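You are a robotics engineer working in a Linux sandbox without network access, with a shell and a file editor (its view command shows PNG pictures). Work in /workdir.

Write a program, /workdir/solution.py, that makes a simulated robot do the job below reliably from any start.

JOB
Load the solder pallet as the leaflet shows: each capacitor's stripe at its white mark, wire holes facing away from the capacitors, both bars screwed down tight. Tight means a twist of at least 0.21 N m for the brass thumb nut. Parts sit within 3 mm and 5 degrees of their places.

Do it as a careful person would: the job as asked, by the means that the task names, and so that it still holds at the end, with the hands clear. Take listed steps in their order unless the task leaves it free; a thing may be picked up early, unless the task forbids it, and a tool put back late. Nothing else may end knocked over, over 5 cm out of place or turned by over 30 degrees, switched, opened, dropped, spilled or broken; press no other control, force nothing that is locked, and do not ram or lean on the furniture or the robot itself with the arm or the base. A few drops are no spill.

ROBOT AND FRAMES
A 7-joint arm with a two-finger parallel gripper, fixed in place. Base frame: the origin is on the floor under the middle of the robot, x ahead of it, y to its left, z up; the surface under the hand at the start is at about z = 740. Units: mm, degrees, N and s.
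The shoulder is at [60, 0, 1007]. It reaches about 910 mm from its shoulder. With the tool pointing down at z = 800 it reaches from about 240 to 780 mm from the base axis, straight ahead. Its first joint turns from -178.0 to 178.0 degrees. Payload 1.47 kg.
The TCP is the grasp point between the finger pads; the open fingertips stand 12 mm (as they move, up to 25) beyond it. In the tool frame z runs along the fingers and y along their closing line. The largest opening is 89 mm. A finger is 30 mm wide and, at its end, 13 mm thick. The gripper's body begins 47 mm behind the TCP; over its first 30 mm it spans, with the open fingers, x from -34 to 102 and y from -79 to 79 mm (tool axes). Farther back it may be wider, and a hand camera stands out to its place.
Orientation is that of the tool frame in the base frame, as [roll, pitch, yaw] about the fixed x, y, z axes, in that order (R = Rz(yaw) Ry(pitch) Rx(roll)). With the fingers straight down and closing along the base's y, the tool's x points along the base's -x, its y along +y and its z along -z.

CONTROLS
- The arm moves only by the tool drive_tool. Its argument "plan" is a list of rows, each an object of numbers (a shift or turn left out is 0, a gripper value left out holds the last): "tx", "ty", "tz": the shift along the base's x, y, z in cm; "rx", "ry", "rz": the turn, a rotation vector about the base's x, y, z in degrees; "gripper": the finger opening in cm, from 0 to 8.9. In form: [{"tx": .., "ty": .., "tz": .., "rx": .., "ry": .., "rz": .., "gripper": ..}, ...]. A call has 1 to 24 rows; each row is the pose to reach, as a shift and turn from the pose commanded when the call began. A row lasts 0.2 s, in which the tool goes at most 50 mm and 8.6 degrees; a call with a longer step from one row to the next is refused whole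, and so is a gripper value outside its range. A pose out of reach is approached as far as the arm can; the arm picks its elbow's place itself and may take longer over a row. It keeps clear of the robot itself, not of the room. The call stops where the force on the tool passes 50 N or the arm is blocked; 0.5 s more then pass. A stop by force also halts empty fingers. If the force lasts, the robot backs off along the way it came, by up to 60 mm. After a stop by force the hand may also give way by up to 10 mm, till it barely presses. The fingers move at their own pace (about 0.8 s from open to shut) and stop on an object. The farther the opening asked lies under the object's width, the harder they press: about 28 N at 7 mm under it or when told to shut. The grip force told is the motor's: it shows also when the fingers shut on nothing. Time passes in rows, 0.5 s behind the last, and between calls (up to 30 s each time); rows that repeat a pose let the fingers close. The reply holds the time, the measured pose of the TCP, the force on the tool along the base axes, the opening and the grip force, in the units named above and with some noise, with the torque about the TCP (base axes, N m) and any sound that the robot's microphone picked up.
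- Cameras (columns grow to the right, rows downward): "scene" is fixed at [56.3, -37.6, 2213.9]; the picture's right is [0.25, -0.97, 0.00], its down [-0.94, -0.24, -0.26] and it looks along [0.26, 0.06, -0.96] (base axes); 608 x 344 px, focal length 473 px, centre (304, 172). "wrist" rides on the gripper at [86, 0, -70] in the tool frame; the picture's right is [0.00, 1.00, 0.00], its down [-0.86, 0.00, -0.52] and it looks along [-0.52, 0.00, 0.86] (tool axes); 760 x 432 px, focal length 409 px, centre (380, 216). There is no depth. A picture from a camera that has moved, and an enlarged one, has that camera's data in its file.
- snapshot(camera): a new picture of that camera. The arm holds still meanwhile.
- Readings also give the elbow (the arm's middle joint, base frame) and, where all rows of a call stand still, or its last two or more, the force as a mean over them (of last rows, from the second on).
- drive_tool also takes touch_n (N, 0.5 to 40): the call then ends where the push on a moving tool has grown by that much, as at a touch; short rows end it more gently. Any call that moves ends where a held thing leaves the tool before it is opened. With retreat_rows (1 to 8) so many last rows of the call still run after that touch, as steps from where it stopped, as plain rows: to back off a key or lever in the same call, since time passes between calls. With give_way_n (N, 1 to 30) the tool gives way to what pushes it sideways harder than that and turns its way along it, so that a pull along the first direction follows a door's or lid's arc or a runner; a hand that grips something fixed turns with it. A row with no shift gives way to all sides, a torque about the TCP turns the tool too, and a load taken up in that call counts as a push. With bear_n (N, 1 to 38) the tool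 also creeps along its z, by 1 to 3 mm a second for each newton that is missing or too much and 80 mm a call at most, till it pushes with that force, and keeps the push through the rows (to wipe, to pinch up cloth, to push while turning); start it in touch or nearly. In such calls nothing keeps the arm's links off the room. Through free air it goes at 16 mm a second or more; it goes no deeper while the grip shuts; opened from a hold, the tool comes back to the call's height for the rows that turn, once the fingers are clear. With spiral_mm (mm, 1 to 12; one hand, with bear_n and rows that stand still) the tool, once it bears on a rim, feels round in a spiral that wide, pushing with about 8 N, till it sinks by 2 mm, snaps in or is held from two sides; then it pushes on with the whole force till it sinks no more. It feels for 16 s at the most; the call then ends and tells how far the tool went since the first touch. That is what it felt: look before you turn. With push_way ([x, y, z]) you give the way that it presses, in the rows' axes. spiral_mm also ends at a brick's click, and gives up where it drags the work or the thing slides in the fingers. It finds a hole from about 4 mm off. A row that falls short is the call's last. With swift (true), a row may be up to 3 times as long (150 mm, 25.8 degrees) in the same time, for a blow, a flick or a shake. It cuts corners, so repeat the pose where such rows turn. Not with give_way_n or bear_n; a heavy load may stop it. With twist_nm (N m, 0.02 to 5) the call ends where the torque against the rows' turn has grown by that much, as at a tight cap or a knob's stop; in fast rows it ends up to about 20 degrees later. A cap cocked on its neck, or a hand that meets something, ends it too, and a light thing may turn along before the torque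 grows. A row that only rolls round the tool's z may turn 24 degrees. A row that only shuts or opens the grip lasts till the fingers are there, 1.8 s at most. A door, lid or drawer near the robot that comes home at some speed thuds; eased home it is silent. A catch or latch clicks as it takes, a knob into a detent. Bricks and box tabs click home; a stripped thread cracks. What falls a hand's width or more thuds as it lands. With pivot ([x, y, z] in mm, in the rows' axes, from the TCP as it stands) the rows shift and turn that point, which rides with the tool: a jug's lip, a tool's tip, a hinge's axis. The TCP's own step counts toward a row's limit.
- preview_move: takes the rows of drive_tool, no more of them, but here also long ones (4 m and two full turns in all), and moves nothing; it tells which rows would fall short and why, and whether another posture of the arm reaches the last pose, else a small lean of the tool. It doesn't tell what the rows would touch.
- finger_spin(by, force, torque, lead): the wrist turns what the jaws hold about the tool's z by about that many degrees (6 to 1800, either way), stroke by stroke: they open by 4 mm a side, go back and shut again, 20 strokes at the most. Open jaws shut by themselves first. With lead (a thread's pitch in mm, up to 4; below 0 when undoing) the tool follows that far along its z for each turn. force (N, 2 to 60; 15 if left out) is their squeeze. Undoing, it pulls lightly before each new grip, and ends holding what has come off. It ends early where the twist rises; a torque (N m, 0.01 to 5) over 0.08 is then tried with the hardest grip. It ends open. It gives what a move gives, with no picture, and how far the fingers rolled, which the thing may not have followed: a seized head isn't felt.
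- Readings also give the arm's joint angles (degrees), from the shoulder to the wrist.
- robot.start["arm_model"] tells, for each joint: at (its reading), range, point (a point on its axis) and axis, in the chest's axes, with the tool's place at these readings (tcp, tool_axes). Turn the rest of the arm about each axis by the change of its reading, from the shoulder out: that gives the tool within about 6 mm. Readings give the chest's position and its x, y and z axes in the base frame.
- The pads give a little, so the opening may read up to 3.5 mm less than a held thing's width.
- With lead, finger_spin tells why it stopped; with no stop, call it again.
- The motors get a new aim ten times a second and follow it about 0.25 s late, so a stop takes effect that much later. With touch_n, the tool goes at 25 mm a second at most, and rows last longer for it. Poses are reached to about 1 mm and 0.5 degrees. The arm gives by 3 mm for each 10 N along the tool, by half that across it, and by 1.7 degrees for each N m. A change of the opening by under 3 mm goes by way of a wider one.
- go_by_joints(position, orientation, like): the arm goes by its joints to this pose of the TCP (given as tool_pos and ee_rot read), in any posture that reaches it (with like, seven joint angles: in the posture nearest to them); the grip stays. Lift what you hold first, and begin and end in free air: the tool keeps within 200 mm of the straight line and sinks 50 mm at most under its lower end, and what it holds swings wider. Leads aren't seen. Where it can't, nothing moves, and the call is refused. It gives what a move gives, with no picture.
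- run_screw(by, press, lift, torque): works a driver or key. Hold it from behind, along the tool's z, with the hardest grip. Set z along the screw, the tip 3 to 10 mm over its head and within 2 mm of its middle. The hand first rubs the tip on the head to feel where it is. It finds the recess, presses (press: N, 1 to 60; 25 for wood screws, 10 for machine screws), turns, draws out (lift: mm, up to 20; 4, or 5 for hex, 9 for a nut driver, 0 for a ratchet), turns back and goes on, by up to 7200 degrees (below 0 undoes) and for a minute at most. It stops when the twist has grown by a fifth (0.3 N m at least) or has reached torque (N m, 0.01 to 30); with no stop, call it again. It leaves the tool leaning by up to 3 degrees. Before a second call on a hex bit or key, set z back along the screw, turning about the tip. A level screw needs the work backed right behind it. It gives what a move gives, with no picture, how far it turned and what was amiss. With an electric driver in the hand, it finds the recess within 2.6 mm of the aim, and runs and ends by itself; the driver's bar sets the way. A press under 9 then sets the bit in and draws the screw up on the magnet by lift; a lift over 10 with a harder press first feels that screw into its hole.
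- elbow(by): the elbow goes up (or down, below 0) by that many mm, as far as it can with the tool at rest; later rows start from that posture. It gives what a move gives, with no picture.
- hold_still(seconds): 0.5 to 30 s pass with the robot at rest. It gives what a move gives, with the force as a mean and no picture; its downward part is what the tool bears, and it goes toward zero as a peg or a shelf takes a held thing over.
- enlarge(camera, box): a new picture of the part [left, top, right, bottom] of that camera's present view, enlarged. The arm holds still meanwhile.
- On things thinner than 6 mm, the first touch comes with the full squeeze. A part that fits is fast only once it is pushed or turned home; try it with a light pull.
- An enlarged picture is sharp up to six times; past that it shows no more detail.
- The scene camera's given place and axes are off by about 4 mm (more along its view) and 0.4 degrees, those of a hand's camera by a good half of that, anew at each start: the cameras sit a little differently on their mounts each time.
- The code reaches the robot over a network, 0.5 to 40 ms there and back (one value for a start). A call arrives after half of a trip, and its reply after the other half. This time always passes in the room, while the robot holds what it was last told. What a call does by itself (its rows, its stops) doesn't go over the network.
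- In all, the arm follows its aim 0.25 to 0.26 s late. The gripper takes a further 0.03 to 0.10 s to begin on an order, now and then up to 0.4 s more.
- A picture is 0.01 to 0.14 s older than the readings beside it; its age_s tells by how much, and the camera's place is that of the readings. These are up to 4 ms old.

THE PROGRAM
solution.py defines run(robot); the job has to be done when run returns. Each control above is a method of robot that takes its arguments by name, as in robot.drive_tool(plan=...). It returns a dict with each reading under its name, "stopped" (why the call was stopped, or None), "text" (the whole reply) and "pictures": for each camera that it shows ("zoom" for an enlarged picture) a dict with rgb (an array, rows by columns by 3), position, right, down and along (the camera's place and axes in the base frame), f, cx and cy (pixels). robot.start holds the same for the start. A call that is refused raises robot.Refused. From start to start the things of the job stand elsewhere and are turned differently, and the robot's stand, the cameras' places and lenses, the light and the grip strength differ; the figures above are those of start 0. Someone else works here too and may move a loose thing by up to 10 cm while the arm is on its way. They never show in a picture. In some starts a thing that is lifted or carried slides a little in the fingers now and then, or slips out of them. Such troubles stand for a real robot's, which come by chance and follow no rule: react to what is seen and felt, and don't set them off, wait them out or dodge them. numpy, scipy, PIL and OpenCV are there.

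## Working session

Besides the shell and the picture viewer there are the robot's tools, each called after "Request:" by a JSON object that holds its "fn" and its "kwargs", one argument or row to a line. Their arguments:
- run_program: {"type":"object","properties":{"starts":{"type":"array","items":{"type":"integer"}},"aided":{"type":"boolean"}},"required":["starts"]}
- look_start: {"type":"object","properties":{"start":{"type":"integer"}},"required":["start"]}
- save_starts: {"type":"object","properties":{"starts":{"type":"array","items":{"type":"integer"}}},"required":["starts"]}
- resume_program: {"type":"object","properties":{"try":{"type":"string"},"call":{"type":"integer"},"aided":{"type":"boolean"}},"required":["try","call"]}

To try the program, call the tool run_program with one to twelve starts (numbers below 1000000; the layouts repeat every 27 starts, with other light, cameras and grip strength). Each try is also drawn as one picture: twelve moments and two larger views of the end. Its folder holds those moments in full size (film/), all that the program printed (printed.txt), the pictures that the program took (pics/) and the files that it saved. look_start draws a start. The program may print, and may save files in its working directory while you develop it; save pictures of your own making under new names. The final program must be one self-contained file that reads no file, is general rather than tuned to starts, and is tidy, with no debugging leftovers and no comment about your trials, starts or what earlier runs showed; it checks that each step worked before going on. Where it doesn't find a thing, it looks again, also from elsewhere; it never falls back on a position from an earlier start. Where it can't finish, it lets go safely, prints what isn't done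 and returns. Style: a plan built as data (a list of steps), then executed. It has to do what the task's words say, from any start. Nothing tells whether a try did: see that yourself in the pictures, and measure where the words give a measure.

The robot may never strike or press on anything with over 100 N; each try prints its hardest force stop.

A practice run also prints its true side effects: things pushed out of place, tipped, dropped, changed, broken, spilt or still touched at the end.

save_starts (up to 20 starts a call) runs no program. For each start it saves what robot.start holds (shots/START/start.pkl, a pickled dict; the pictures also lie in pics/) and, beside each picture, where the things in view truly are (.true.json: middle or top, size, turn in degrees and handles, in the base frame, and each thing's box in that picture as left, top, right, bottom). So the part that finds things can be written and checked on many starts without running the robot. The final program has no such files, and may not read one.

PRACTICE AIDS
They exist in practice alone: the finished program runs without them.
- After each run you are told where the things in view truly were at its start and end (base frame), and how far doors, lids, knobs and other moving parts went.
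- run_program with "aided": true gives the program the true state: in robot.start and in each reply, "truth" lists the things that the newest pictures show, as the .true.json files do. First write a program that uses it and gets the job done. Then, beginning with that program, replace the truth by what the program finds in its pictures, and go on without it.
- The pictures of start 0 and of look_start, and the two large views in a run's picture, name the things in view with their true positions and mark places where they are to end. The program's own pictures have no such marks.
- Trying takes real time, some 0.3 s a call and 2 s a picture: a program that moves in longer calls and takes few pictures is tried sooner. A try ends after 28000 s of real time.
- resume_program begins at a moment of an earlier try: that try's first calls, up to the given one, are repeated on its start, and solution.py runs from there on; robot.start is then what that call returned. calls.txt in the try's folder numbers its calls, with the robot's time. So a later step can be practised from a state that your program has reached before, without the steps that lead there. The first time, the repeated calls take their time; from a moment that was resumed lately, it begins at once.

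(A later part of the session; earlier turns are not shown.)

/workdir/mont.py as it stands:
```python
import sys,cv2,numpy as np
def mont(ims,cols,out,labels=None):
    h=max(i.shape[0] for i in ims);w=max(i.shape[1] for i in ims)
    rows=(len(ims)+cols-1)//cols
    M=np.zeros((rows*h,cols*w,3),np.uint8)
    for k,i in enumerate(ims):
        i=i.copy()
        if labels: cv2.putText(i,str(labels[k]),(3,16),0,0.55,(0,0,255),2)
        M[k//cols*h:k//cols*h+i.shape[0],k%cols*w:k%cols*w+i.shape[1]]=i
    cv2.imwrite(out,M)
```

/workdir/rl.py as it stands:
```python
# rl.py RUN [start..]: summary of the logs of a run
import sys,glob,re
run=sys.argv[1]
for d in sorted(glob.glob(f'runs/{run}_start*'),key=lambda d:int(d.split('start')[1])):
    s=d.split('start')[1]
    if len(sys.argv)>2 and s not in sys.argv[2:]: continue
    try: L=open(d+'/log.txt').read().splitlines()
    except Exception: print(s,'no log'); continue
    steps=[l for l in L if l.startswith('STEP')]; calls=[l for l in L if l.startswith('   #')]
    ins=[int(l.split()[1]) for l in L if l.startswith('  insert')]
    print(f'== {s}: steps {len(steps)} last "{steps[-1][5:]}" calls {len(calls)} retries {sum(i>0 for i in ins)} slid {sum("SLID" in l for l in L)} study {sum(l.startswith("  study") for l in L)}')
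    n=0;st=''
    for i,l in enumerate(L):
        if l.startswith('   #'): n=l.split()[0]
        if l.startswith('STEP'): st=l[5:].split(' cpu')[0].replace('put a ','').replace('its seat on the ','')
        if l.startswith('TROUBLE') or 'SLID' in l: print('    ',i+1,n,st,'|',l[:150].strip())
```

Request:
{"fn": "run_program", "kwargs": {
  "starts": [179,187,188,189,190,191,192,197,198,200,201,206]
}}

```text
start 179: the program ran to its end; ended at 1659 s after 772 calls; force stops 0; side effects: none; picture: runs/029_start179/film.png
truly, at the start (base frame, mm): small circuit board middle [287.0, -417.0, 753.0], turned -91.0 degrees; small circuit board middle [265.0, -269.0, 753.0], turned -100.0 degrees; small circuit board middle [399.0, -428.0, 753.0], turned -79.0 degrees; small circuit board middle [382.0, -265.0, 753.0], turned -81.0 degrees; blue power relay middle [461.0, 407.0, 755.0], turned -103.0 degrees; blue power relay middle [502.0, 328.0, 767.0], turned 107.0 degrees; black power relay middle [531.0, 404.0, 755.0], turned 165.0 degrees; black power relay middle [626.0, 281.0, 755.0], turned 163.0 degrees; capacitor middle [604.0, 216.0, 755.0], turned 18.0 degrees; capacitor middle [438.0, 278.0, 767.0], turned 76.0 degrees; capacitor middle [379.0, 280.0, 767.0], turned 12.0 degrees; capacitor middle [321.0, 261.0, 767.0], turned -100.0 degrees; terminal block middle [620.0, 78.0, 750.0], turned -152.0 degrees; terminal block middle [351.0, 421.0, 750.0], turned -108.0 degrees; terminal block middle [215.0, 45.0, 750.0], turned -95.0 degrees; terminal block middle [228.0, 378.0, 750.0], turned -180.0 degrees
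truly, at the end (base frame, mm): small circuit board middle [321.0, 39.0, 764.0], turned -90.0 degrees; small circuit board middle [432.0, -98.0, 764.0], turned -90.0 degrees; small circuit board middle [321.0, -99.0, 764.0], turned -90.0 degrees; small circuit board middle [433.0, 39.0, 764.0], turned -90.0 degrees; blue power relay middle [433.0, -60.0, 768.0], turned 90.0 degrees; blue power relay middle [433.0, 78.0, 768.0], turned -91.0 degrees; black power relay middle [321.0, -61.0, 768.0], turned -91.0 degrees; black power relay middle [320.0, 78.0, 768.0], turned 90.0 degrees; capacitor middle [340.0, -138.0, 768.0], turned -91.0 degrees; capacitor middle [339.0, 1.0, 768.0], turned -89.0 degrees; capacitor middle [450.0, -137.0, 768.0], turned -89.0 degrees; capacitor middle [450.0, 0.0, 768.0], turned -89.0 degrees; terminal block middle [408.0, -137.0, 763.0], turned -90.0 degrees; terminal block middle [296.0, -138.0, 763.0], turned -90.0 degrees; terminal block middle [407.0, 0.0, 763.0], turned -90.0 degrees; terminal block middle [296.0, 0.0, 763.0], turned -90.0 degrees

start 187: the program ran to its end; ended at 1388 s after 678 calls; force stops 0; side effects: none; picture: runs/029_start187/film.png
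truly, at the start (base frame, mm): small circuit board middle [339.0, -348.0, 753.0], turned -93.0 degrees; small circuit board middle [334.0, -170.0, 753.0], turned -85.0 degrees; small circuit board middle [445.0, -354.0, 753.0], turned -90.0 degrees; small circuit board middle [444.0, -181.0, 753.0], turned -86.0 degrees; blue power relay middle [374.0, 526.0, 755.0], turned 131.0 degrees; blue power relay middle [660.0, 442.0, 755.0], turned -86.0 degrees; black power relay middle [375.0, 349.0, 767.0], turned 149.0 degrees; black power relay middle [544.0, 417.0, 767.0], turned -10.0 degrees; capacitor middle [555.0, 337.0, 767.0], turned 35.0 degrees; capacitor middle [501.0, 353.0, 767.0], turned -124.0 degrees; capacitor middle [433.0, 298.0, 767.0], turned 24.0 degrees; capacitor middle [301.0, 282.0, 755.0], turned -99.0 degrees; terminal block middle [578.0, 60.0, 750.0], turned 94.0 degrees; terminal block middle [263.0, -5.0, 750.0], turned -39.0 degrees; terminal block middle [641.0, 286.0, 750.0], turned -13.0 degrees; terminal block middle [651.0, 67.0, 750.0], turned 26.0 degrees
truly, at the end (base frame, mm): small circuit board middle [371.0, 1.0, 764.0], turned -90.0 degrees; small circuit board middle [483.0, 0.0, 764.0], turned -90.0 degrees; small circuit board middle [371.0, 138.0, 764.0], turned -90.0 degrees; small circuit board middle [483.0, 139.0, 764.0], turned -90.0 degrees; blue power relay middle [482.0, 39.0, 768.0], turned -90.0 degrees; blue power relay middle [483.0, 177.0, 768.0], turned -90.0 degrees; black power relay middle [371.0, 176.0, 768.0], turned -89.0 degrees; black power relay middle [371.0, 39.0, 768.0], turned 90.0 degrees; capacitor middle [390.0, -37.0, 768.0], turned -89.0 degrees; capacitor middle [389.0, 99.0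, 768.0], turned -91.0 degrees; capacitor middle [502.0, 100.0, 768.0], turned -89.0 degrees; capacitor middle [501.0, -38.0, 768.0], turned -90.0 degrees; terminal block middle [459.0, 100.0, 763.0], turned -89.0 degrees; terminal block middle [457.0, -39.0, 763.0], turned -89.0 degrees; terminal block middle [347.0, -38.0, 763.0], turned -90.0 degrees; terminal block middle [346.0, 99.0, 763.0], turned -90.0 degrees

start 188: the program ran to its end; ended at 1344 s after 688 calls; force stops 0; side effects: none; picture: runs/029_start188/film.png
truly, at the start (base frame, mm): small circuit board middle [386.0, -449.0, 753.0], turned -94.0 degrees; small circuit board middle [377.0, -280.0, 753.0], turned -90.0 degrees; small circuit board middle [497.0, -450.0, 753.0], turned -91.0 degrees; small circuit board middle [482.0, -262.0, 753.0], turned -84.0 degrees; blue power relay middle [306.0, 185.0, 755.0], turned -81.0 degrees; blue power relay middle [683.0, 383.0, 755.0], turned -105.0 degrees; black power relay middle [565.0, 415.0, 755.0], turned 169.0 degrees; black power relay middle [485.0, 413.0, 755.0], turned 57.0 degrees; capacitor middle [628.0, 203.0, 767.0], turned 175.0 degrees; capacitor middle [490.0, 189.0, 767.0], turned 83.0 degrees; capacitor middle [437.0, 245.0, 767.0], turned -30.0 degrees; capacitor middle [378.0, 242.0, 767.0], turned -81.0 degrees; terminal block middle [514.0, 253.0, 762.0], turned -20.0 degrees; terminal block middle [563.0, 200.0, 762.0], turned -40.0 degrees; terminal block middle [365.0, 342.0, 762.0], turned -142.0 degrees; terminal block middle [620.0, 398.0, 750.0], turned -159.0 degrees
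truly, at the end (base frame, mm): small circuit board middle [421.0, 39.0, 764.0], turned -90.0 degrees; small circuit board middle [532.0, -99.0, 764.0], turned -90.0 degrees; small circuit board middle [421.0, -99.0, 764.0], turned -90.0 degrees; small circuit board middle [532.0, 40.0, 764.0], turned -90.0 degrees; blue power relay middle [532.0, 78.0, 768.0], turned 90.0 degrees; blue power relay middle [532.0, -60.0, 768.0], turned 90.0 degrees; black power relay middle [421.0, -62.0, 768.0], turned -90.0 degrees; black power relay middle [421.0, 77.0, 768.0], turned -90.0 degrees; capacitor middle [440.0, 0.0, 768.0], turned -90.0 degrees; capacitor middle [550.0, 1.0, 768.0], turned -90.0 degrees; capacitor middle [551.0, -138.0, 768.0], turned -90.0 degrees; capacitor middle [438.0, -138.0, 768.0], turned -90.0 degrees; terminal block middle [507.0, -138.0, 763.0], turned -90.0 degrees; terminal block middle [507.0, 1.0, 763.0], turned -90.0 degrees; terminal block middle [396.0, 1.0, 763.0], turned -90.0 degrees; terminal block middle [395.0, -138.0, 763.0], turned -90.0 degrees

start 189: the program ran to its end; ended at 1244 s after 593 calls; force stops 0; side effects: none; picture: runs/029_start189/film.png
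truly, at the start (base frame, mm): small circuit board middle [371.0, -371.0, 753.0], turned -74.0 degrees; small circuit board middle [401.0, -216.0, 753.0], turned -98.0 degrees; small circuit board middle [497.0, -423.0, 753.0], turned -99.0 degrees; small circuit board middle [511.0, -223.0, 753.0], turned 86.0 degrees; blue power relay middle [669.0, 437.0, 755.0], turned 100.0 degrees; blue power relay middle [405.0, 469.0, 755.0], turned -66.0 degrees; black power relay middle [319.0, 387.0, 755.0], turned -26.0 degrees; black power relay middle [451.0, 306.0, 767.0], turned 33.0 degrees; capacitor middle [597.0, 303.0, 767.0], turned -70.0 degrees; capacitor middle [577.0, 220.0, 767.0], turned -147.0 degrees; capacitor middle [518.0, 290.0, 767.0], turned 82.0 degrees; capacitor middle [368.0, 243.0, 767.0], turned -49.0 degrees; terminal block middle [478.0, 471.0, 750.0], turned -164.0 degrees; terminal block middle [642.0, -7.0, 750.0], turned 77.0 degrees; terminal block middle [660.0, 41.0, 750.0], turned -140.0 degrees; terminal block middle [544.0, 473.0, 750.0], turned -173.0 degrees
truly, at the end (base frame, mm): small circuit board middle [421.0, 89.0, 764.0], turned -90.0 degrees; small circuit board middle [533.0, -49.0, 764.0], turned -90.0 degrees; small circuit board middle [421.0, -49.0, 764.0], turned -90.0 degrees; small circuit board middle [533.0, 89.0, 764.0], turned -90.0 degrees; blue power relay middle [533.0, -11.0, 768.0], turned -90.0 degrees; blue power relay middle [533.0, 127.0, 768.0], turned 90.0 degrees; black power relay middle [420.0, -11.0, 768.0], turned 90.0 degrees; black power relay middle [422.0, 127.0, 768.0], turned -91.0 degrees; capacitor middle [439.0, -88.0, 768.0], turned -90.0 degrees; capacitor middle [551.0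, 49.0, 768.0], turned -90.0 degrees; capacitor middle [439.0, 50.0, 768.0], turned -90.0 degrees; capacitor middle [551.0, -88.0, 768.0], turned -90.0 degrees; terminal block middle [396.0, 50.0, 763.0], turned -91.0 degrees; terminal block middle [508.0, 49.0, 763.0], turned -90.0 degrees; terminal block middle [508.0, -88.0, 763.0], turned -90.0 degrees; terminal block middle [396.0, -88.0, 763.0], turned -90.0 degrees

start 190: the program ran to its end; ended at 1380 s after 674 calls; force stops 0; side effects: none; picture: runs/029_start190/film.png
truly, at the start (base frame, mm): small circuit board middle [414.0, -513.0, 753.0], turned 101.0 degrees; small circuit board middle [422.0, -289.0, 753.0], turned -97.0 degrees; small circuit board middle [528.0, -436.0, 753.0], turned 93.0 degrees; small circuit board middle [848.0, -340.0, 753.0], turned -95.0 degrees; blue power relay middle [363.0, 358.0, 755.0], turned -5.0 degrees; blue power relay middle [513.0, 433.0, 755.0], turned 125.0 degrees; black power relay middle [665.0, 431.0, 755.0], turned -154.0 degrees; black power relay middle [668.0, 349.0, 767.0], turned 80.0 degrees; capacitor middle [760.0, 327.0, 755.0], turned -116.0 degrees; capacitor middle [576.0, 263.0, 767.0], turned -127.0 degrees; capacitor middle [507.0, 343.0, 767.0], turned 88.0 degrees; capacitor middle [487.0, 278.0, 767.0], turned -155.0 degrees; terminal block middle [695.0, 48.0, 750.0], turned -170.0 degrees; terminal block middle [458.0, 358.0, 762.0], turned -151.0 degrees; terminal block middle [706.0, 112.0, 750.0], turned -53.0 degrees; terminal block middle [744.0, -65.0, 750.0], turned 59.0 degrees
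truly, at the end (base frame, mm): small circuit board middle [471.0, -99.0, 764.0], turned -90.0 degrees; small circuit board middle [582.0, 40.0, 764.0], turned -90.0 degrees; small circuit board middle [583.0, -98.0, 764.0], turned -90.0 degrees; small circuit board middle [470.0, 40.0, 764.0], turned -90.0 degrees; blue power relay middle [581.0, 78.0, 768.0], turned 90.0 degrees; blue power relay middle [583.0, -60.0, 768.0], turned -90.0 degrees; black power relay middle [471.0, -61.0, 768.0], turned 90.0 degrees; black power relay middle [470.0, 78.0, 768.0], turned -90.0 degrees; capacitor middle [489.0, -138.0, 768.0], turned -90.0 degrees; capacitor middle [599.0, 1.0, 768.0], turned -90.0 degrees; capacitor middle [488.0, 1.0, 768.0], turned -90.0 degrees; capacitor middle [601.0, -137.0, 768.0], turned -90.0 degrees; terminal block middle [556.0, 1.0, 763.0], turned -90.0 degrees; terminal block middle [446.0, -138.0, 763.0], turned -90.0 degrees; terminal block middle [444.0, 1.0, 763.0], turned -90.0 degrees; terminal block middle [558.0, -137.0, 763.0], turned -90.0 degrees

start 191: the program ran to its end; ended at 1386 s after 677 calls; force stops 0; side effects: none; picture: runs/029_start191/film.png
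truly, at the start (base frame, mm): small circuit board middle [427.0, -498.0, 753.0], turned -104.0 degrees; small circuit board middle [551.0, -259.0, 753.0], turned -93.0 degrees; small circuit board middle [431.0, -293.0, 753.0], turned -89.0 degrees; small circuit board middle [772.0, -338.0, 753.0], turned -175.0 degrees; blue power relay middle [708.0, 123.0, 755.0], turned 44.0 degrees; blue power relay middle [575.0, 195.0, 767.0], turned 131.0 degrees; black power relay middle [449.0, 407.0, 755.0], turned 121.0 degrees; black power relay middle [593.0, 406.0, 755.0], turned 35.0 degrees; capacitor middle [741.0, 335.0, 755.0], turned -46.0 degrees; capacitor middle [631.0, 265.0, 767.0], turned 97.0 degrees; capacitor middle [529.0, 281.0, 767.0], turned 83.0 degrees; capacitor middle [448.0, 259.0, 767.0], turned -55.0 degrees; terminal block middle [750.0, 224.0, 750.0], turned 127.0 degrees; terminal block middle [439.0, 142.0, 750.0], turned -180.0 degrees; terminal block middle [677.0, 260.0, 762.0], turned 174.0 degrees; terminal block middle [783.0, 342.0, 750.0], turned -61.0 degrees
truly, at the end (base frame, mm): small circuit board middle [471.0, -99.0, 764.0], turned -90.0 degrees; small circuit board middle [583.0, 39.0, 764.0], turned -90.0 degrees; small circuit board middle [583.0, -99.0, 764.0], turned -90.0 degrees; small circuit board middle [471.0, 40.0, 764.0], turned -90.0 degrees; blue power relay middle [583.0, -60.0, 768.0], turned -90.0 degrees; blue power relay middle [583.0, 77.0, 768.0], turned -90.0 degrees; black power relay middle [471.0, -61.0, 768.0], turned -90.0 degrees; black power relay middle [472.0, 78.0, 768.0], turned -90.0 degrees; capacitor middle [489.0, -138.0, 768.0], turned -89.0 degrees; capacitor middle [489.0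, 1.0, 768.0], turned -90.0 degrees; capacitor middle [602.0, -138.0, 768.0], turned -89.0 degrees; capacitor middle [601.0, 0.0, 768.0], turned -90.0 degrees; terminal block middle [446.0, 1.0, 763.0], turned -90.0 degrees; terminal block middle [558.0, 0.0, 763.0], turned -90.0 degrees; terminal block middle [559.0, -138.0, 763.0], turned -90.0 degrees; terminal block middle [447.0, -138.0, 763.0], turned -90.0 degrees

start 192: the program ran to its end; ended at 2024 s after 778 calls; force stops 0; side effects: none; picture: runs/029_start192/film.png
truly, at the start (base frame, mm): small circuit board middle [366.0, -437.0, 753.0], turned -93.0 degrees; small circuit board middle [376.0, -219.0, 753.0], turned -102.0 degrees; small circuit board middle [541.0, -366.0, 753.0], turned -88.0 degrees; small circuit board middle [538.0, -168.0, 753.0], turned -91.0 degrees; blue power relay middle [414.0, 426.0, 767.0], turned -85.0 degrees; blue power relay middle [734.0, 331.0, 755.0], turned -140.0 degrees; black power relay middle [326.0, 473.0, 755.0], turned 177.0 degrees; black power relay middle [534.0, 532.0, 755.0], turned 20.0 degrees; capacitor middle [604.0, 270.0, 767.0], turned -26.0 degrees; capacitor middle [522.0, 233.0, 756.0], turned -68.0 degrees; capacitor middle [481.0, 361.0, 767.0], turned -30.0 degrees; capacitor middle [408.0, 275.0, 767.0], turned -89.0 degrees; terminal block middle [649.0, 187.0, 750.0], turned 23.0 degrees; terminal block middle [465.0, 510.0, 750.0], turned 24.0 degrees; terminal block middle [634.0, 509.0, 750.0], turned 152.0 degrees; terminal block middle [324.0, 302.0, 750.0], turned 35.0 degrees
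truly, at the end (base frame, mm): small circuit board middle [421.0, 2.0, 764.0], turned -90.0 degrees; small circuit board middle [533.0, 1.0, 764.0], turned -90.0 degrees; small circuit board middle [421.0, 139.0, 764.0], turned -90.0 degrees; small circuit board middle [533.0, 140.0, 764.0], turned -90.0 degrees; blue power relay middle [533.0, 178.0, 768.0], turned 90.0 degrees; blue power relay middle [533.0, 39.0, 768.0], turned 90.0 degrees; black power relay middle [421.0, 177.0, 768.0], turned -90.0 degrees; black power relay middle [422.0, 39.0, 768.0], turned -90.0 degrees; capacitor middle [552.0, -38.0, 768.0], turned -90.0 degrees; capacitor middle [440.0, -37.0, 768.0], turned -90.0 degrees; capacitor middle [439.0, 100.0, 768.0], turned -90.0 degrees; capacitor middle [550.0, 101.0, 768.0], turned -90.0 degrees; terminal block middle [508.0, 101.0, 763.0], turned -90.0 degrees; terminal block middle [396.0, 100.0, 763.0], turned -90.0 degrees; terminal block middle [397.0, -37.0, 763.0], turned -90.0 degrees; terminal block middle [508.0, -38.0, 763.0], turned -89.0 degrees

start 197: the program ran to its end; ended at 1312 s after 642 calls; force stops 0; side effects: none; picture: runs/029_start197/film.png
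truly, at the start (base frame, mm): small circuit board middle [427.0, -483.0, 753.0], turned -112.0 degrees; small circuit board middle [424.0, -301.0, 753.0], turned -92.0 degrees; small circuit board middle [557.0, -442.0, 753.0], turned -96.0 degrees; small circuit board middle [533.0, -277.0, 753.0], turned -91.0 degrees; blue power relay middle [510.0, 431.0, 755.0], turned -20.0 degrees; blue power relay middle [391.0, 407.0, 755.0], turned -6.0 degrees; black power relay middle [497.0, 332.0, 767.0], turned 180.0 degrees; black power relay middle [776.0, 367.0, 755.0], turned 90.0 degrees; capacitor middle [717.0, 138.0, 755.0], turned 36.0 degrees; capacitor middle [604.0, 239.0, 767.0], turned -68.0 degrees; capacitor middle [525.0, 248.0, 767.0], turned -99.0 degrees; capacitor middle [448.0, 183.0, 767.0], turned 113.0 degrees; terminal block middle [684.0, 263.0, 762.0], turned 114.0 degrees; terminal block middle [688.0, 180.0, 762.0], turned 28.0 degrees; terminal block middle [568.0, 408.0, 750.0], turned -103.0 degrees; terminal block middle [707.0, -39.0, 750.0], turned 119.0 degrees
truly, at the end (base frame, mm): small circuit board middle [470.0, -99.0, 764.0], turned -90.0 degrees; small circuit board middle [583.0, -98.0, 764.0], turned -90.0 degrees; small circuit board middle [471.0, 39.0, 764.0], turned -90.0 degrees; small circuit board middle [583.0, 40.0, 764.0], turned -90.0 degrees; blue power relay middle [583.0, -61.0, 768.0], turned 90.0 degrees; blue power relay middle [583.0, 78.0, 768.0], turned 90.0 degrees; black power relay middle [471.0, 77.0, 768.0], turned 90.0 degrees; black power relay middle [471.0, -61.0, 768.0], turned -90.0 degrees; capacitor middle [601.0, -137.0, 768.0], turned -90.0 degrees; capacitor middle [488.0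, -137.0, 768.0], turned -90.0 degrees; capacitor middle [490.0, 0.0, 768.0], turned -90.0 degrees; capacitor middle [602.0, 1.0, 768.0], turned -91.0 degrees; terminal block middle [447.0, 0.0, 763.0], turned -90.0 degrees; terminal block middle [558.0, -137.0, 763.0], turned -90.0 degrees; terminal block middle [445.0, -138.0, 763.0], turned -90.0 degrees; terminal block middle [559.0, 1.0, 763.0], turned -90.0 degrees

start 198: the program ran to its end; ended at 1405 s after 687 calls; force stops 0; side effects: none; picture: runs/029_start198/film.png
truly, at the start (base frame, mm): small circuit board middle [431.0, -399.0, 753.0], turned -86.0 degrees; small circuit board middle [432.0, -242.0, 753.0], turned -93.0 degrees; small circuit board middle [533.0, -362.0, 753.0], turned -90.0 degrees; small circuit board middle [540.0, -217.0, 753.0], turned -93.0 degrees; blue power relay middle [440.0, 384.0, 767.0], turned -180.0 degrees; blue power relay middle [673.0, 391.0, 767.0], turned 85.0 degrees; black power relay middle [635.0, 451.0, 755.0], turned -116.0 degrees; black power relay middle [486.0, 477.0, 755.0], turned -23.0 degrees; capacitor middle [683.0, 171.0, 755.0], turned 30.0 degrees; capacitor middle [592.0, 311.0, 767.0], turned -125.0 degrees; capacitor middle [551.0, 298.0, 767.0], turned 2.0 degrees; capacitor middle [443.0, 294.0, 767.0], turned 96.0 degrees; terminal block middle [605.0, 237.0, 762.0], turned -134.0 degrees; terminal block middle [714.0, 442.0, 750.0], turned -30.0 degrees; terminal block middle [787.0, 275.0, 750.0], turned 129.0 degrees; terminal block middle [398.0, 445.0, 750.0], turned 66.0 degrees
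truly, at the end (base frame, mm): small circuit board middle [471.0, -50.0, 764.0], turned -90.0 degrees; small circuit board middle [584.0, -49.0, 764.0], turned -90.0 degrees; small circuit board middle [471.0, 89.0, 764.0], turned -90.0 degrees; small circuit board middle [583.0, 89.0, 764.0], turned -90.0 degrees; blue power relay middle [584.0, 126.0, 768.0], turned 90.0 degrees; blue power relay middle [584.0, -10.0, 768.0], turned 90.0 degrees; black power relay middle [471.0, 126.0, 768.0], turned 90.0 degrees; black power relay middle [472.0, -12.0, 768.0], turned 90.0 degrees; capacitor middle [601.0, 50.0, 768.0], turned -90.0 degrees; capacitor middle [489.0, -89.0, 768.0], turned -91.0 degrees; capacitor middle [602.0, -87.0, 768.0], turned -89.0 degrees; capacitor middle [489.0, 49.0, 768.0], turned -91.0 degrees; terminal block middle [558.0, 49.0, 763.0], turned -90.0 degrees; terminal block middle [446.0, -88.0, 763.0], turned -90.0 degrees; terminal block middle [559.0, -88.0, 763.0], turned -90.0 degrees; terminal block middle [446.0, 49.0, 763.0], turned -90.0 degrees

start 200: the program ran to its end; ended at 1210 s after 581 calls; force stops 0; side effects: none; picture: runs/029_start200/film.png
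truly, at the start (base frame, mm): small circuit board middle [313.0, -507.0, 753.0], turned -76.0 degrees; small circuit board middle [328.0, -303.0, 753.0], turned -100.0 degrees; small circuit board middle [442.0, -422.0, 753.0], turned -94.0 degrees; small circuit board middle [444.0, -271.0, 753.0], turned -80.0 degrees; blue power relay middle [285.0, 398.0, 755.0], turned -115.0 degrees; blue power relay middle [573.0, 397.0, 755.0], turned 85.0 degrees; black power relay middle [353.0, 335.0, 767.0], turned -179.0 degrees; black power relay middle [412.0, 256.0, 767.0], turned -94.0 degrees; capacitor middle [579.0, 134.0, 755.0], turned -87.0 degrees; capacitor middle [534.0, 310.0, 767.0], turned 3.0 degrees; capacitor middle [501.0, 263.0, 767.0], turned -71.0 degrees; capacitor middle [364.0, 199.0, 767.0], turned 127.0 degrees; terminal block middle [264.0, 153.0, 750.0], turned -38.0 degrees; terminal block middle [621.0, 132.0, 750.0], turned -13.0 degrees; terminal block middle [357.0, 415.0, 750.0], turned -47.0 degrees; terminal block middle [671.0, -95.0, 750.0], turned 18.0 degrees
truly, at the end (base frame, mm): small circuit board middle [371.0, -99.0, 764.0], turned -90.0 degrees; small circuit board middle [483.0, -99.0, 764.0], turned -90.0 degrees; small circuit board middle [371.0, 39.0, 764.0], turned -90.0 degrees; small circuit board middle [483.0, 39.0, 764.0], turned -90.0 degrees; blue power relay middle [483.0, -61.0, 768.0], turned 90.0 degrees; blue power relay middle [483.0, 77.0, 768.0], turned -90.0 degrees; black power relay middle [371.0, -60.0, 768.0], turned 90.0 degrees; black power relay middle [371.0, 77.0, 768.0], turned 90.0 degrees; capacitor middle [501.0, 1.0, 768.0], turned -90.0 degrees; capacitor middle [388.0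, -138.0, 768.0], turned -91.0 degrees; capacitor middle [388.0, 0.0, 768.0], turned -90.0 degrees; capacitor middle [501.0, -138.0, 768.0], turned -91.0 degrees; terminal block middle [458.0, 0.0, 763.0], turned -90.0 degrees; terminal block middle [346.0, 1.0, 763.0], turned -91.0 degrees; terminal block middle [346.0, -137.0, 763.0], turned -90.0 degrees; terminal block middle [458.0, -138.0, 763.0], turned -89.0 degrees

start 201: the program ran to its end; ended at 1327 s after 643 calls; force stops 0; side effects: none; picture: runs/029_start201/film.png
truly, at the start (base frame, mm): small circuit board middle [371.0, -313.0, 753.0], turned -89.0 degrees; small circuit board middle [388.0, -171.0, 753.0], turned -87.0 degrees; small circuit board middle [480.0, -323.0, 753.0], turned -94.0 degrees; small circuit board middle [498.0, -172.0, 753.0], turned -83.0 degrees; blue power relay middle [456.0, 529.0, 755.0], turned 146.0 degrees; blue power relay middle [590.0, 524.0, 755.0], turned 150.0 degrees; black power relay middle [379.0, 508.0, 755.0], turned -20.0 degrees; black power relay middle [627.0, 289.0, 767.0], turned 71.0 degrees; capacitor middle [596.0, 356.0, 767.0], turned 28.0 degrees; capacitor middle [546.0, 358.0, 767.0], turned -126.0 degrees; capacitor middle [458.0, 302.0, 767.0], turned -159.0 degrees; capacitor middle [334.0, 297.0, 755.0], turned 98.0 degrees; terminal block middle [442.0, 420.0, 762.0], turned -152.0 degrees; terminal block middle [699.0, 294.0, 750.0], turned 138.0 degrees; terminal block middle [321.0, 251.0, 750.0], turned -47.0 degrees; terminal block middle [699.0, 191.0, 750.0], turned -74.0 degrees
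truly, at the end (base frame, mm): small circuit board middle [421.0, 1.0, 764.0], turned -90.0 degrees; small circuit board middle [533.0, 1.0, 764.0], turned -90.0 degrees; small circuit board middle [421.0, 139.0, 764.0], turned -90.0 degrees; small circuit board middle [533.0, 139.0, 764.0], turned -90.0 degrees; blue power relay middle [533.0, 177.0, 768.0], turned -90.0 degrees; blue power relay middle [534.0, 39.0, 768.0], turned -91.0 degrees; black power relay middle [421.0, 40.0, 768.0], turned 90.0 degrees; black power relay middle [422.0, 177.0, 768.0], turned -90.0 degrees; capacitor middle [440.0, -38.0, 768.0], turned -89.0 degrees; capacitor middle [439.0, 100.0, 768.0], turned -91.0 degrees; capacitor middle [551.0, 100.0, 768.0], turned -90.0 degrees; capacitor middle [551.0, -38.0, 768.0], turned -90.0 degrees; terminal block middle [396.0, -38.0, 763.0], turned -90.0 degrees; terminal block middle [396.0, 100.0, 763.0], turned -90.0 degrees; terminal block middle [508.0, 100.0, 763.0], turned -90.0 degrees; terminal block middle [508.0, -38.0, 763.0], turned -90.0 degrees

start 206: the program ran to its end; ended at 1298 s after 647 calls; force stops 0; side effects: none; picture: runs/029_start206/film.png
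truly, at the start (base frame, mm): small circuit board middle [287.0, -417.0, 753.0], turned -91.0 degrees; small circuit board middle [399.0, -428.0, 753.0], turned -79.0 degrees; small circuit board middle [382.0, -265.0, 753.0], turned -81.0 degrees; blue power relay middle [461.0, 407.0, 755.0], turned -103.0 degrees; blue power relay middle [502.0, 328.0, 767.0], turned 107.0 degrees; black power relay middle [531.0, 404.0, 755.0], turned 165.0 degrees; black power relay middle [626.0, 281.0, 755.0], turned 163.0 degrees; capacitor middle [604.0, 216.0, 755.0], turned 18.0 degrees; capacitor middle [438.0, 278.0, 767.0], turned 76.0 degrees; capacitor middle [379.0, 280.0, 767.0], turned 12.0 degrees; capacitor middle [321.0, 261.0, 767.0], turned -100.0 degrees; terminal block middle [620.0, 78.0, 750.0], turned -152.0 degrees; terminal block middle [351.0, 421.0, 750.0], turned -108.0 degrees; terminal block middle [215.0, 45.0, 750.0], turned -95.0 degrees; terminal block middle [228.0, 378.0, 750.0], turned -180.0 degrees; hold-down bar middle [682.0, -301.0, 746.0], turned -85.0 degrees
truly, at the end (base frame, mm): small circuit board middle [321.0, 39.0, 764.0], turned -90.0 degrees; small circuit board middle [433.0, -98.0, 764.0], turned -90.0 degrees; small circuit board middle [321.0, -99.0, 764.0], turned -90.0 degrees; small circuit board middle [433.0, 39.0, 764.0], turned -90.0 degrees; blue power relay middle [433.0, -60.0, 768.0], turned 90.0 degrees; blue power relay middle [433.0, 77.0, 768.0], turned -90.0 degrees; black power relay middle [321.0, -60.0, 768.0], turned -90.0 degrees; black power relay middle [321.0, 77.0, 768.0], turned -90.0 degrees; capacitor middle [338.0, -137.0, 768.0], turned -91.0 degrees; capacitor middle [339.0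, 0.0, 768.0], turned -90.0 degrees; capacitor middle [452.0, -137.0, 768.0], turned -90.0 degrees; capacitor middle [451.0, 1.0, 768.0], turned -90.0 degrees; terminal block middle [408.0, -137.0, 763.0], turned -90.0 degrees; terminal block middle [295.0, -138.0, 763.0], turned -90.0 degrees; terminal block middle [407.0, 1.0, 763.0], turned -90.0 degrees; terminal block middle [296.0, 0.0, 763.0], turned -90.0 degrees
```

```bash
cd /workdir && ls runs | tail -5 && export OMP_NUM_THREADS=1 OPENBLAS_NUM_THREADS=1 && python rl.py 029 | cut -c1-220 | head -150
```

```text
029_start197
029_start198
029_start200
029_start201
029_start206
== 179: steps 27 last "take the hand away cpu 122.54" calls 772 retries 1 slid 4 study 3
     262 #164 blue relay on the far right board | SLID
     296 #186 black relay on the near left board | TROUBLE the arm was stopped in row 22: the held thing left the tool; the commanded pose is now the measured one
     331 #210 black relay on the near left board | SLID
     369 #241 black relay on the near left board | SLID
     390 #256 black relay on the near left board | TROUBLE the arm was stopped in row 7: the held thing left the tool; the commanded pose is now the measured one
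     879 #553 bar on the left posts | TROUBLE the arm was stopped in row 17: the held thing left the tool; the commanded pose is now the measured one
     913 #577 bar on the left posts | SLID
     937 #595 bar on the left posts | TROUBLE the arm was stopped in row 7: the held thing left the tool; the commanded pose is now the measured one
== 187: steps 27 last "take the hand away cpu 107.81" calls 678 retries 1 slid 2 study 2
     218 #136 blue relay on the far left board | TROUBLE the arm was stopped in row 8: the held thing left the tool; the commanded pose is now the measured one
     343 #226 blue relay on the far right board | SLID
     536 #345 capacitor on the near left board | SLID
== 188: steps 27 last "take the hand away cpu 108.07" calls 688 retries 4 slid 0 study 0
     151 #91 board on the near left pocket | TROUBLE something is in the fingers' way at the board
== 189: steps 27 last "take the hand away cpu 89.20" calls 593 retries 1 slid 0 study 0
== 190: steps 27 last "take the hand away cpu 118.52" calls 674 retries 1 slid 0 study 4
== 191: steps 27 last "take the hand away cpu 111.87" calls 677 retries 1 slid 0 study 0
     99 #54 board on the far right pocket | TROUBLE the fingers did not shut on the board
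== 192: steps 27 last "take the hand away cpu 543.82" calls 778 retries 1 slid 1 study 16
     869 #476 capacitor on the near right board | SLID
== 197: steps 27 last "take the hand away cpu 87.79" calls 642 retries 2 slid 0 study 0
     121 #66 board on the near left pocket | TROUBLE the board is not where it was seen
== 198: steps 27 last "take the hand away cpu 108.01" calls 687 retries 0 slid 2 study 2
     205 #122 blue relay on the far left board | SLID
     266 #165 blue relay on the far right board | TROUBLE the arm was stopped in row 11: the held thing left the tool; the commanded pose is now the measured one
     562 #360 capacitor on the near right board | SLID
== 200: steps 27 last "take the hand away cpu 87.19" calls 581 retries 0 slid 0 study 0
     718 #439 bar on the left posts | TROUBLE the bar is not where it was seen
== 201: steps 27 last "take the hand away cpu 105.73" calls 643 retries 2 slid 2 study 0
     176 #102 board on the near right pocket | TROUBLE the arm was stopped in row 16: the held thing left the tool; the commanded pose is now the measured one
     384 #242 black relay on the near right board | SLID
     551 #346 capacitor on the near right board | SLID
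     738 #460 terminal block on the near right board | TROUBLE the arm was stopped in row 11: the held thing left the tool; the commanded pose is now the measured one
== 206: steps 27 last "take the hand away cpu 90.39" calls 647 retries 3 slid 0 study 0
     70 #36 board on the far left pocket | TROUBLE the fingers did not shut on the board
```

```bash
cd /workdir; cat ends.py; cat build.py
```

```text
# ends.py RUN: montage of the last wrist views
import sys,glob,cv2
from mont import mont
ds=sorted(glob.glob(f'runs/{sys.argv[1]}_start*'),key=lambda d:int(d.split('start')[1]))
ims=[cv2.imread(d+'/film.png')[618:980,640:1280] for d in ds]
mont(ims,3,'view/a.png',[d.split('start')[1] for d in ds])
import glob,sys,re
final='final' in sys.argv
extra=[a for a in sys.argv[1:] if a.endswith('.py')]
fs=sorted(glob.glob('src/*.py'))
s=''.join(open(f).read() for f in fs if not(final and 'debug' in f))+''.join('\n\n'+open(f).read() for f in extra)
if final: s=''.join(l for l in s.splitlines(True) if not l.rstrip().endswith('# debug'))
open('solution.py','w').write(s); compile(s,'solution.py','exec'); print(len(s.splitlines()),'lines')
```

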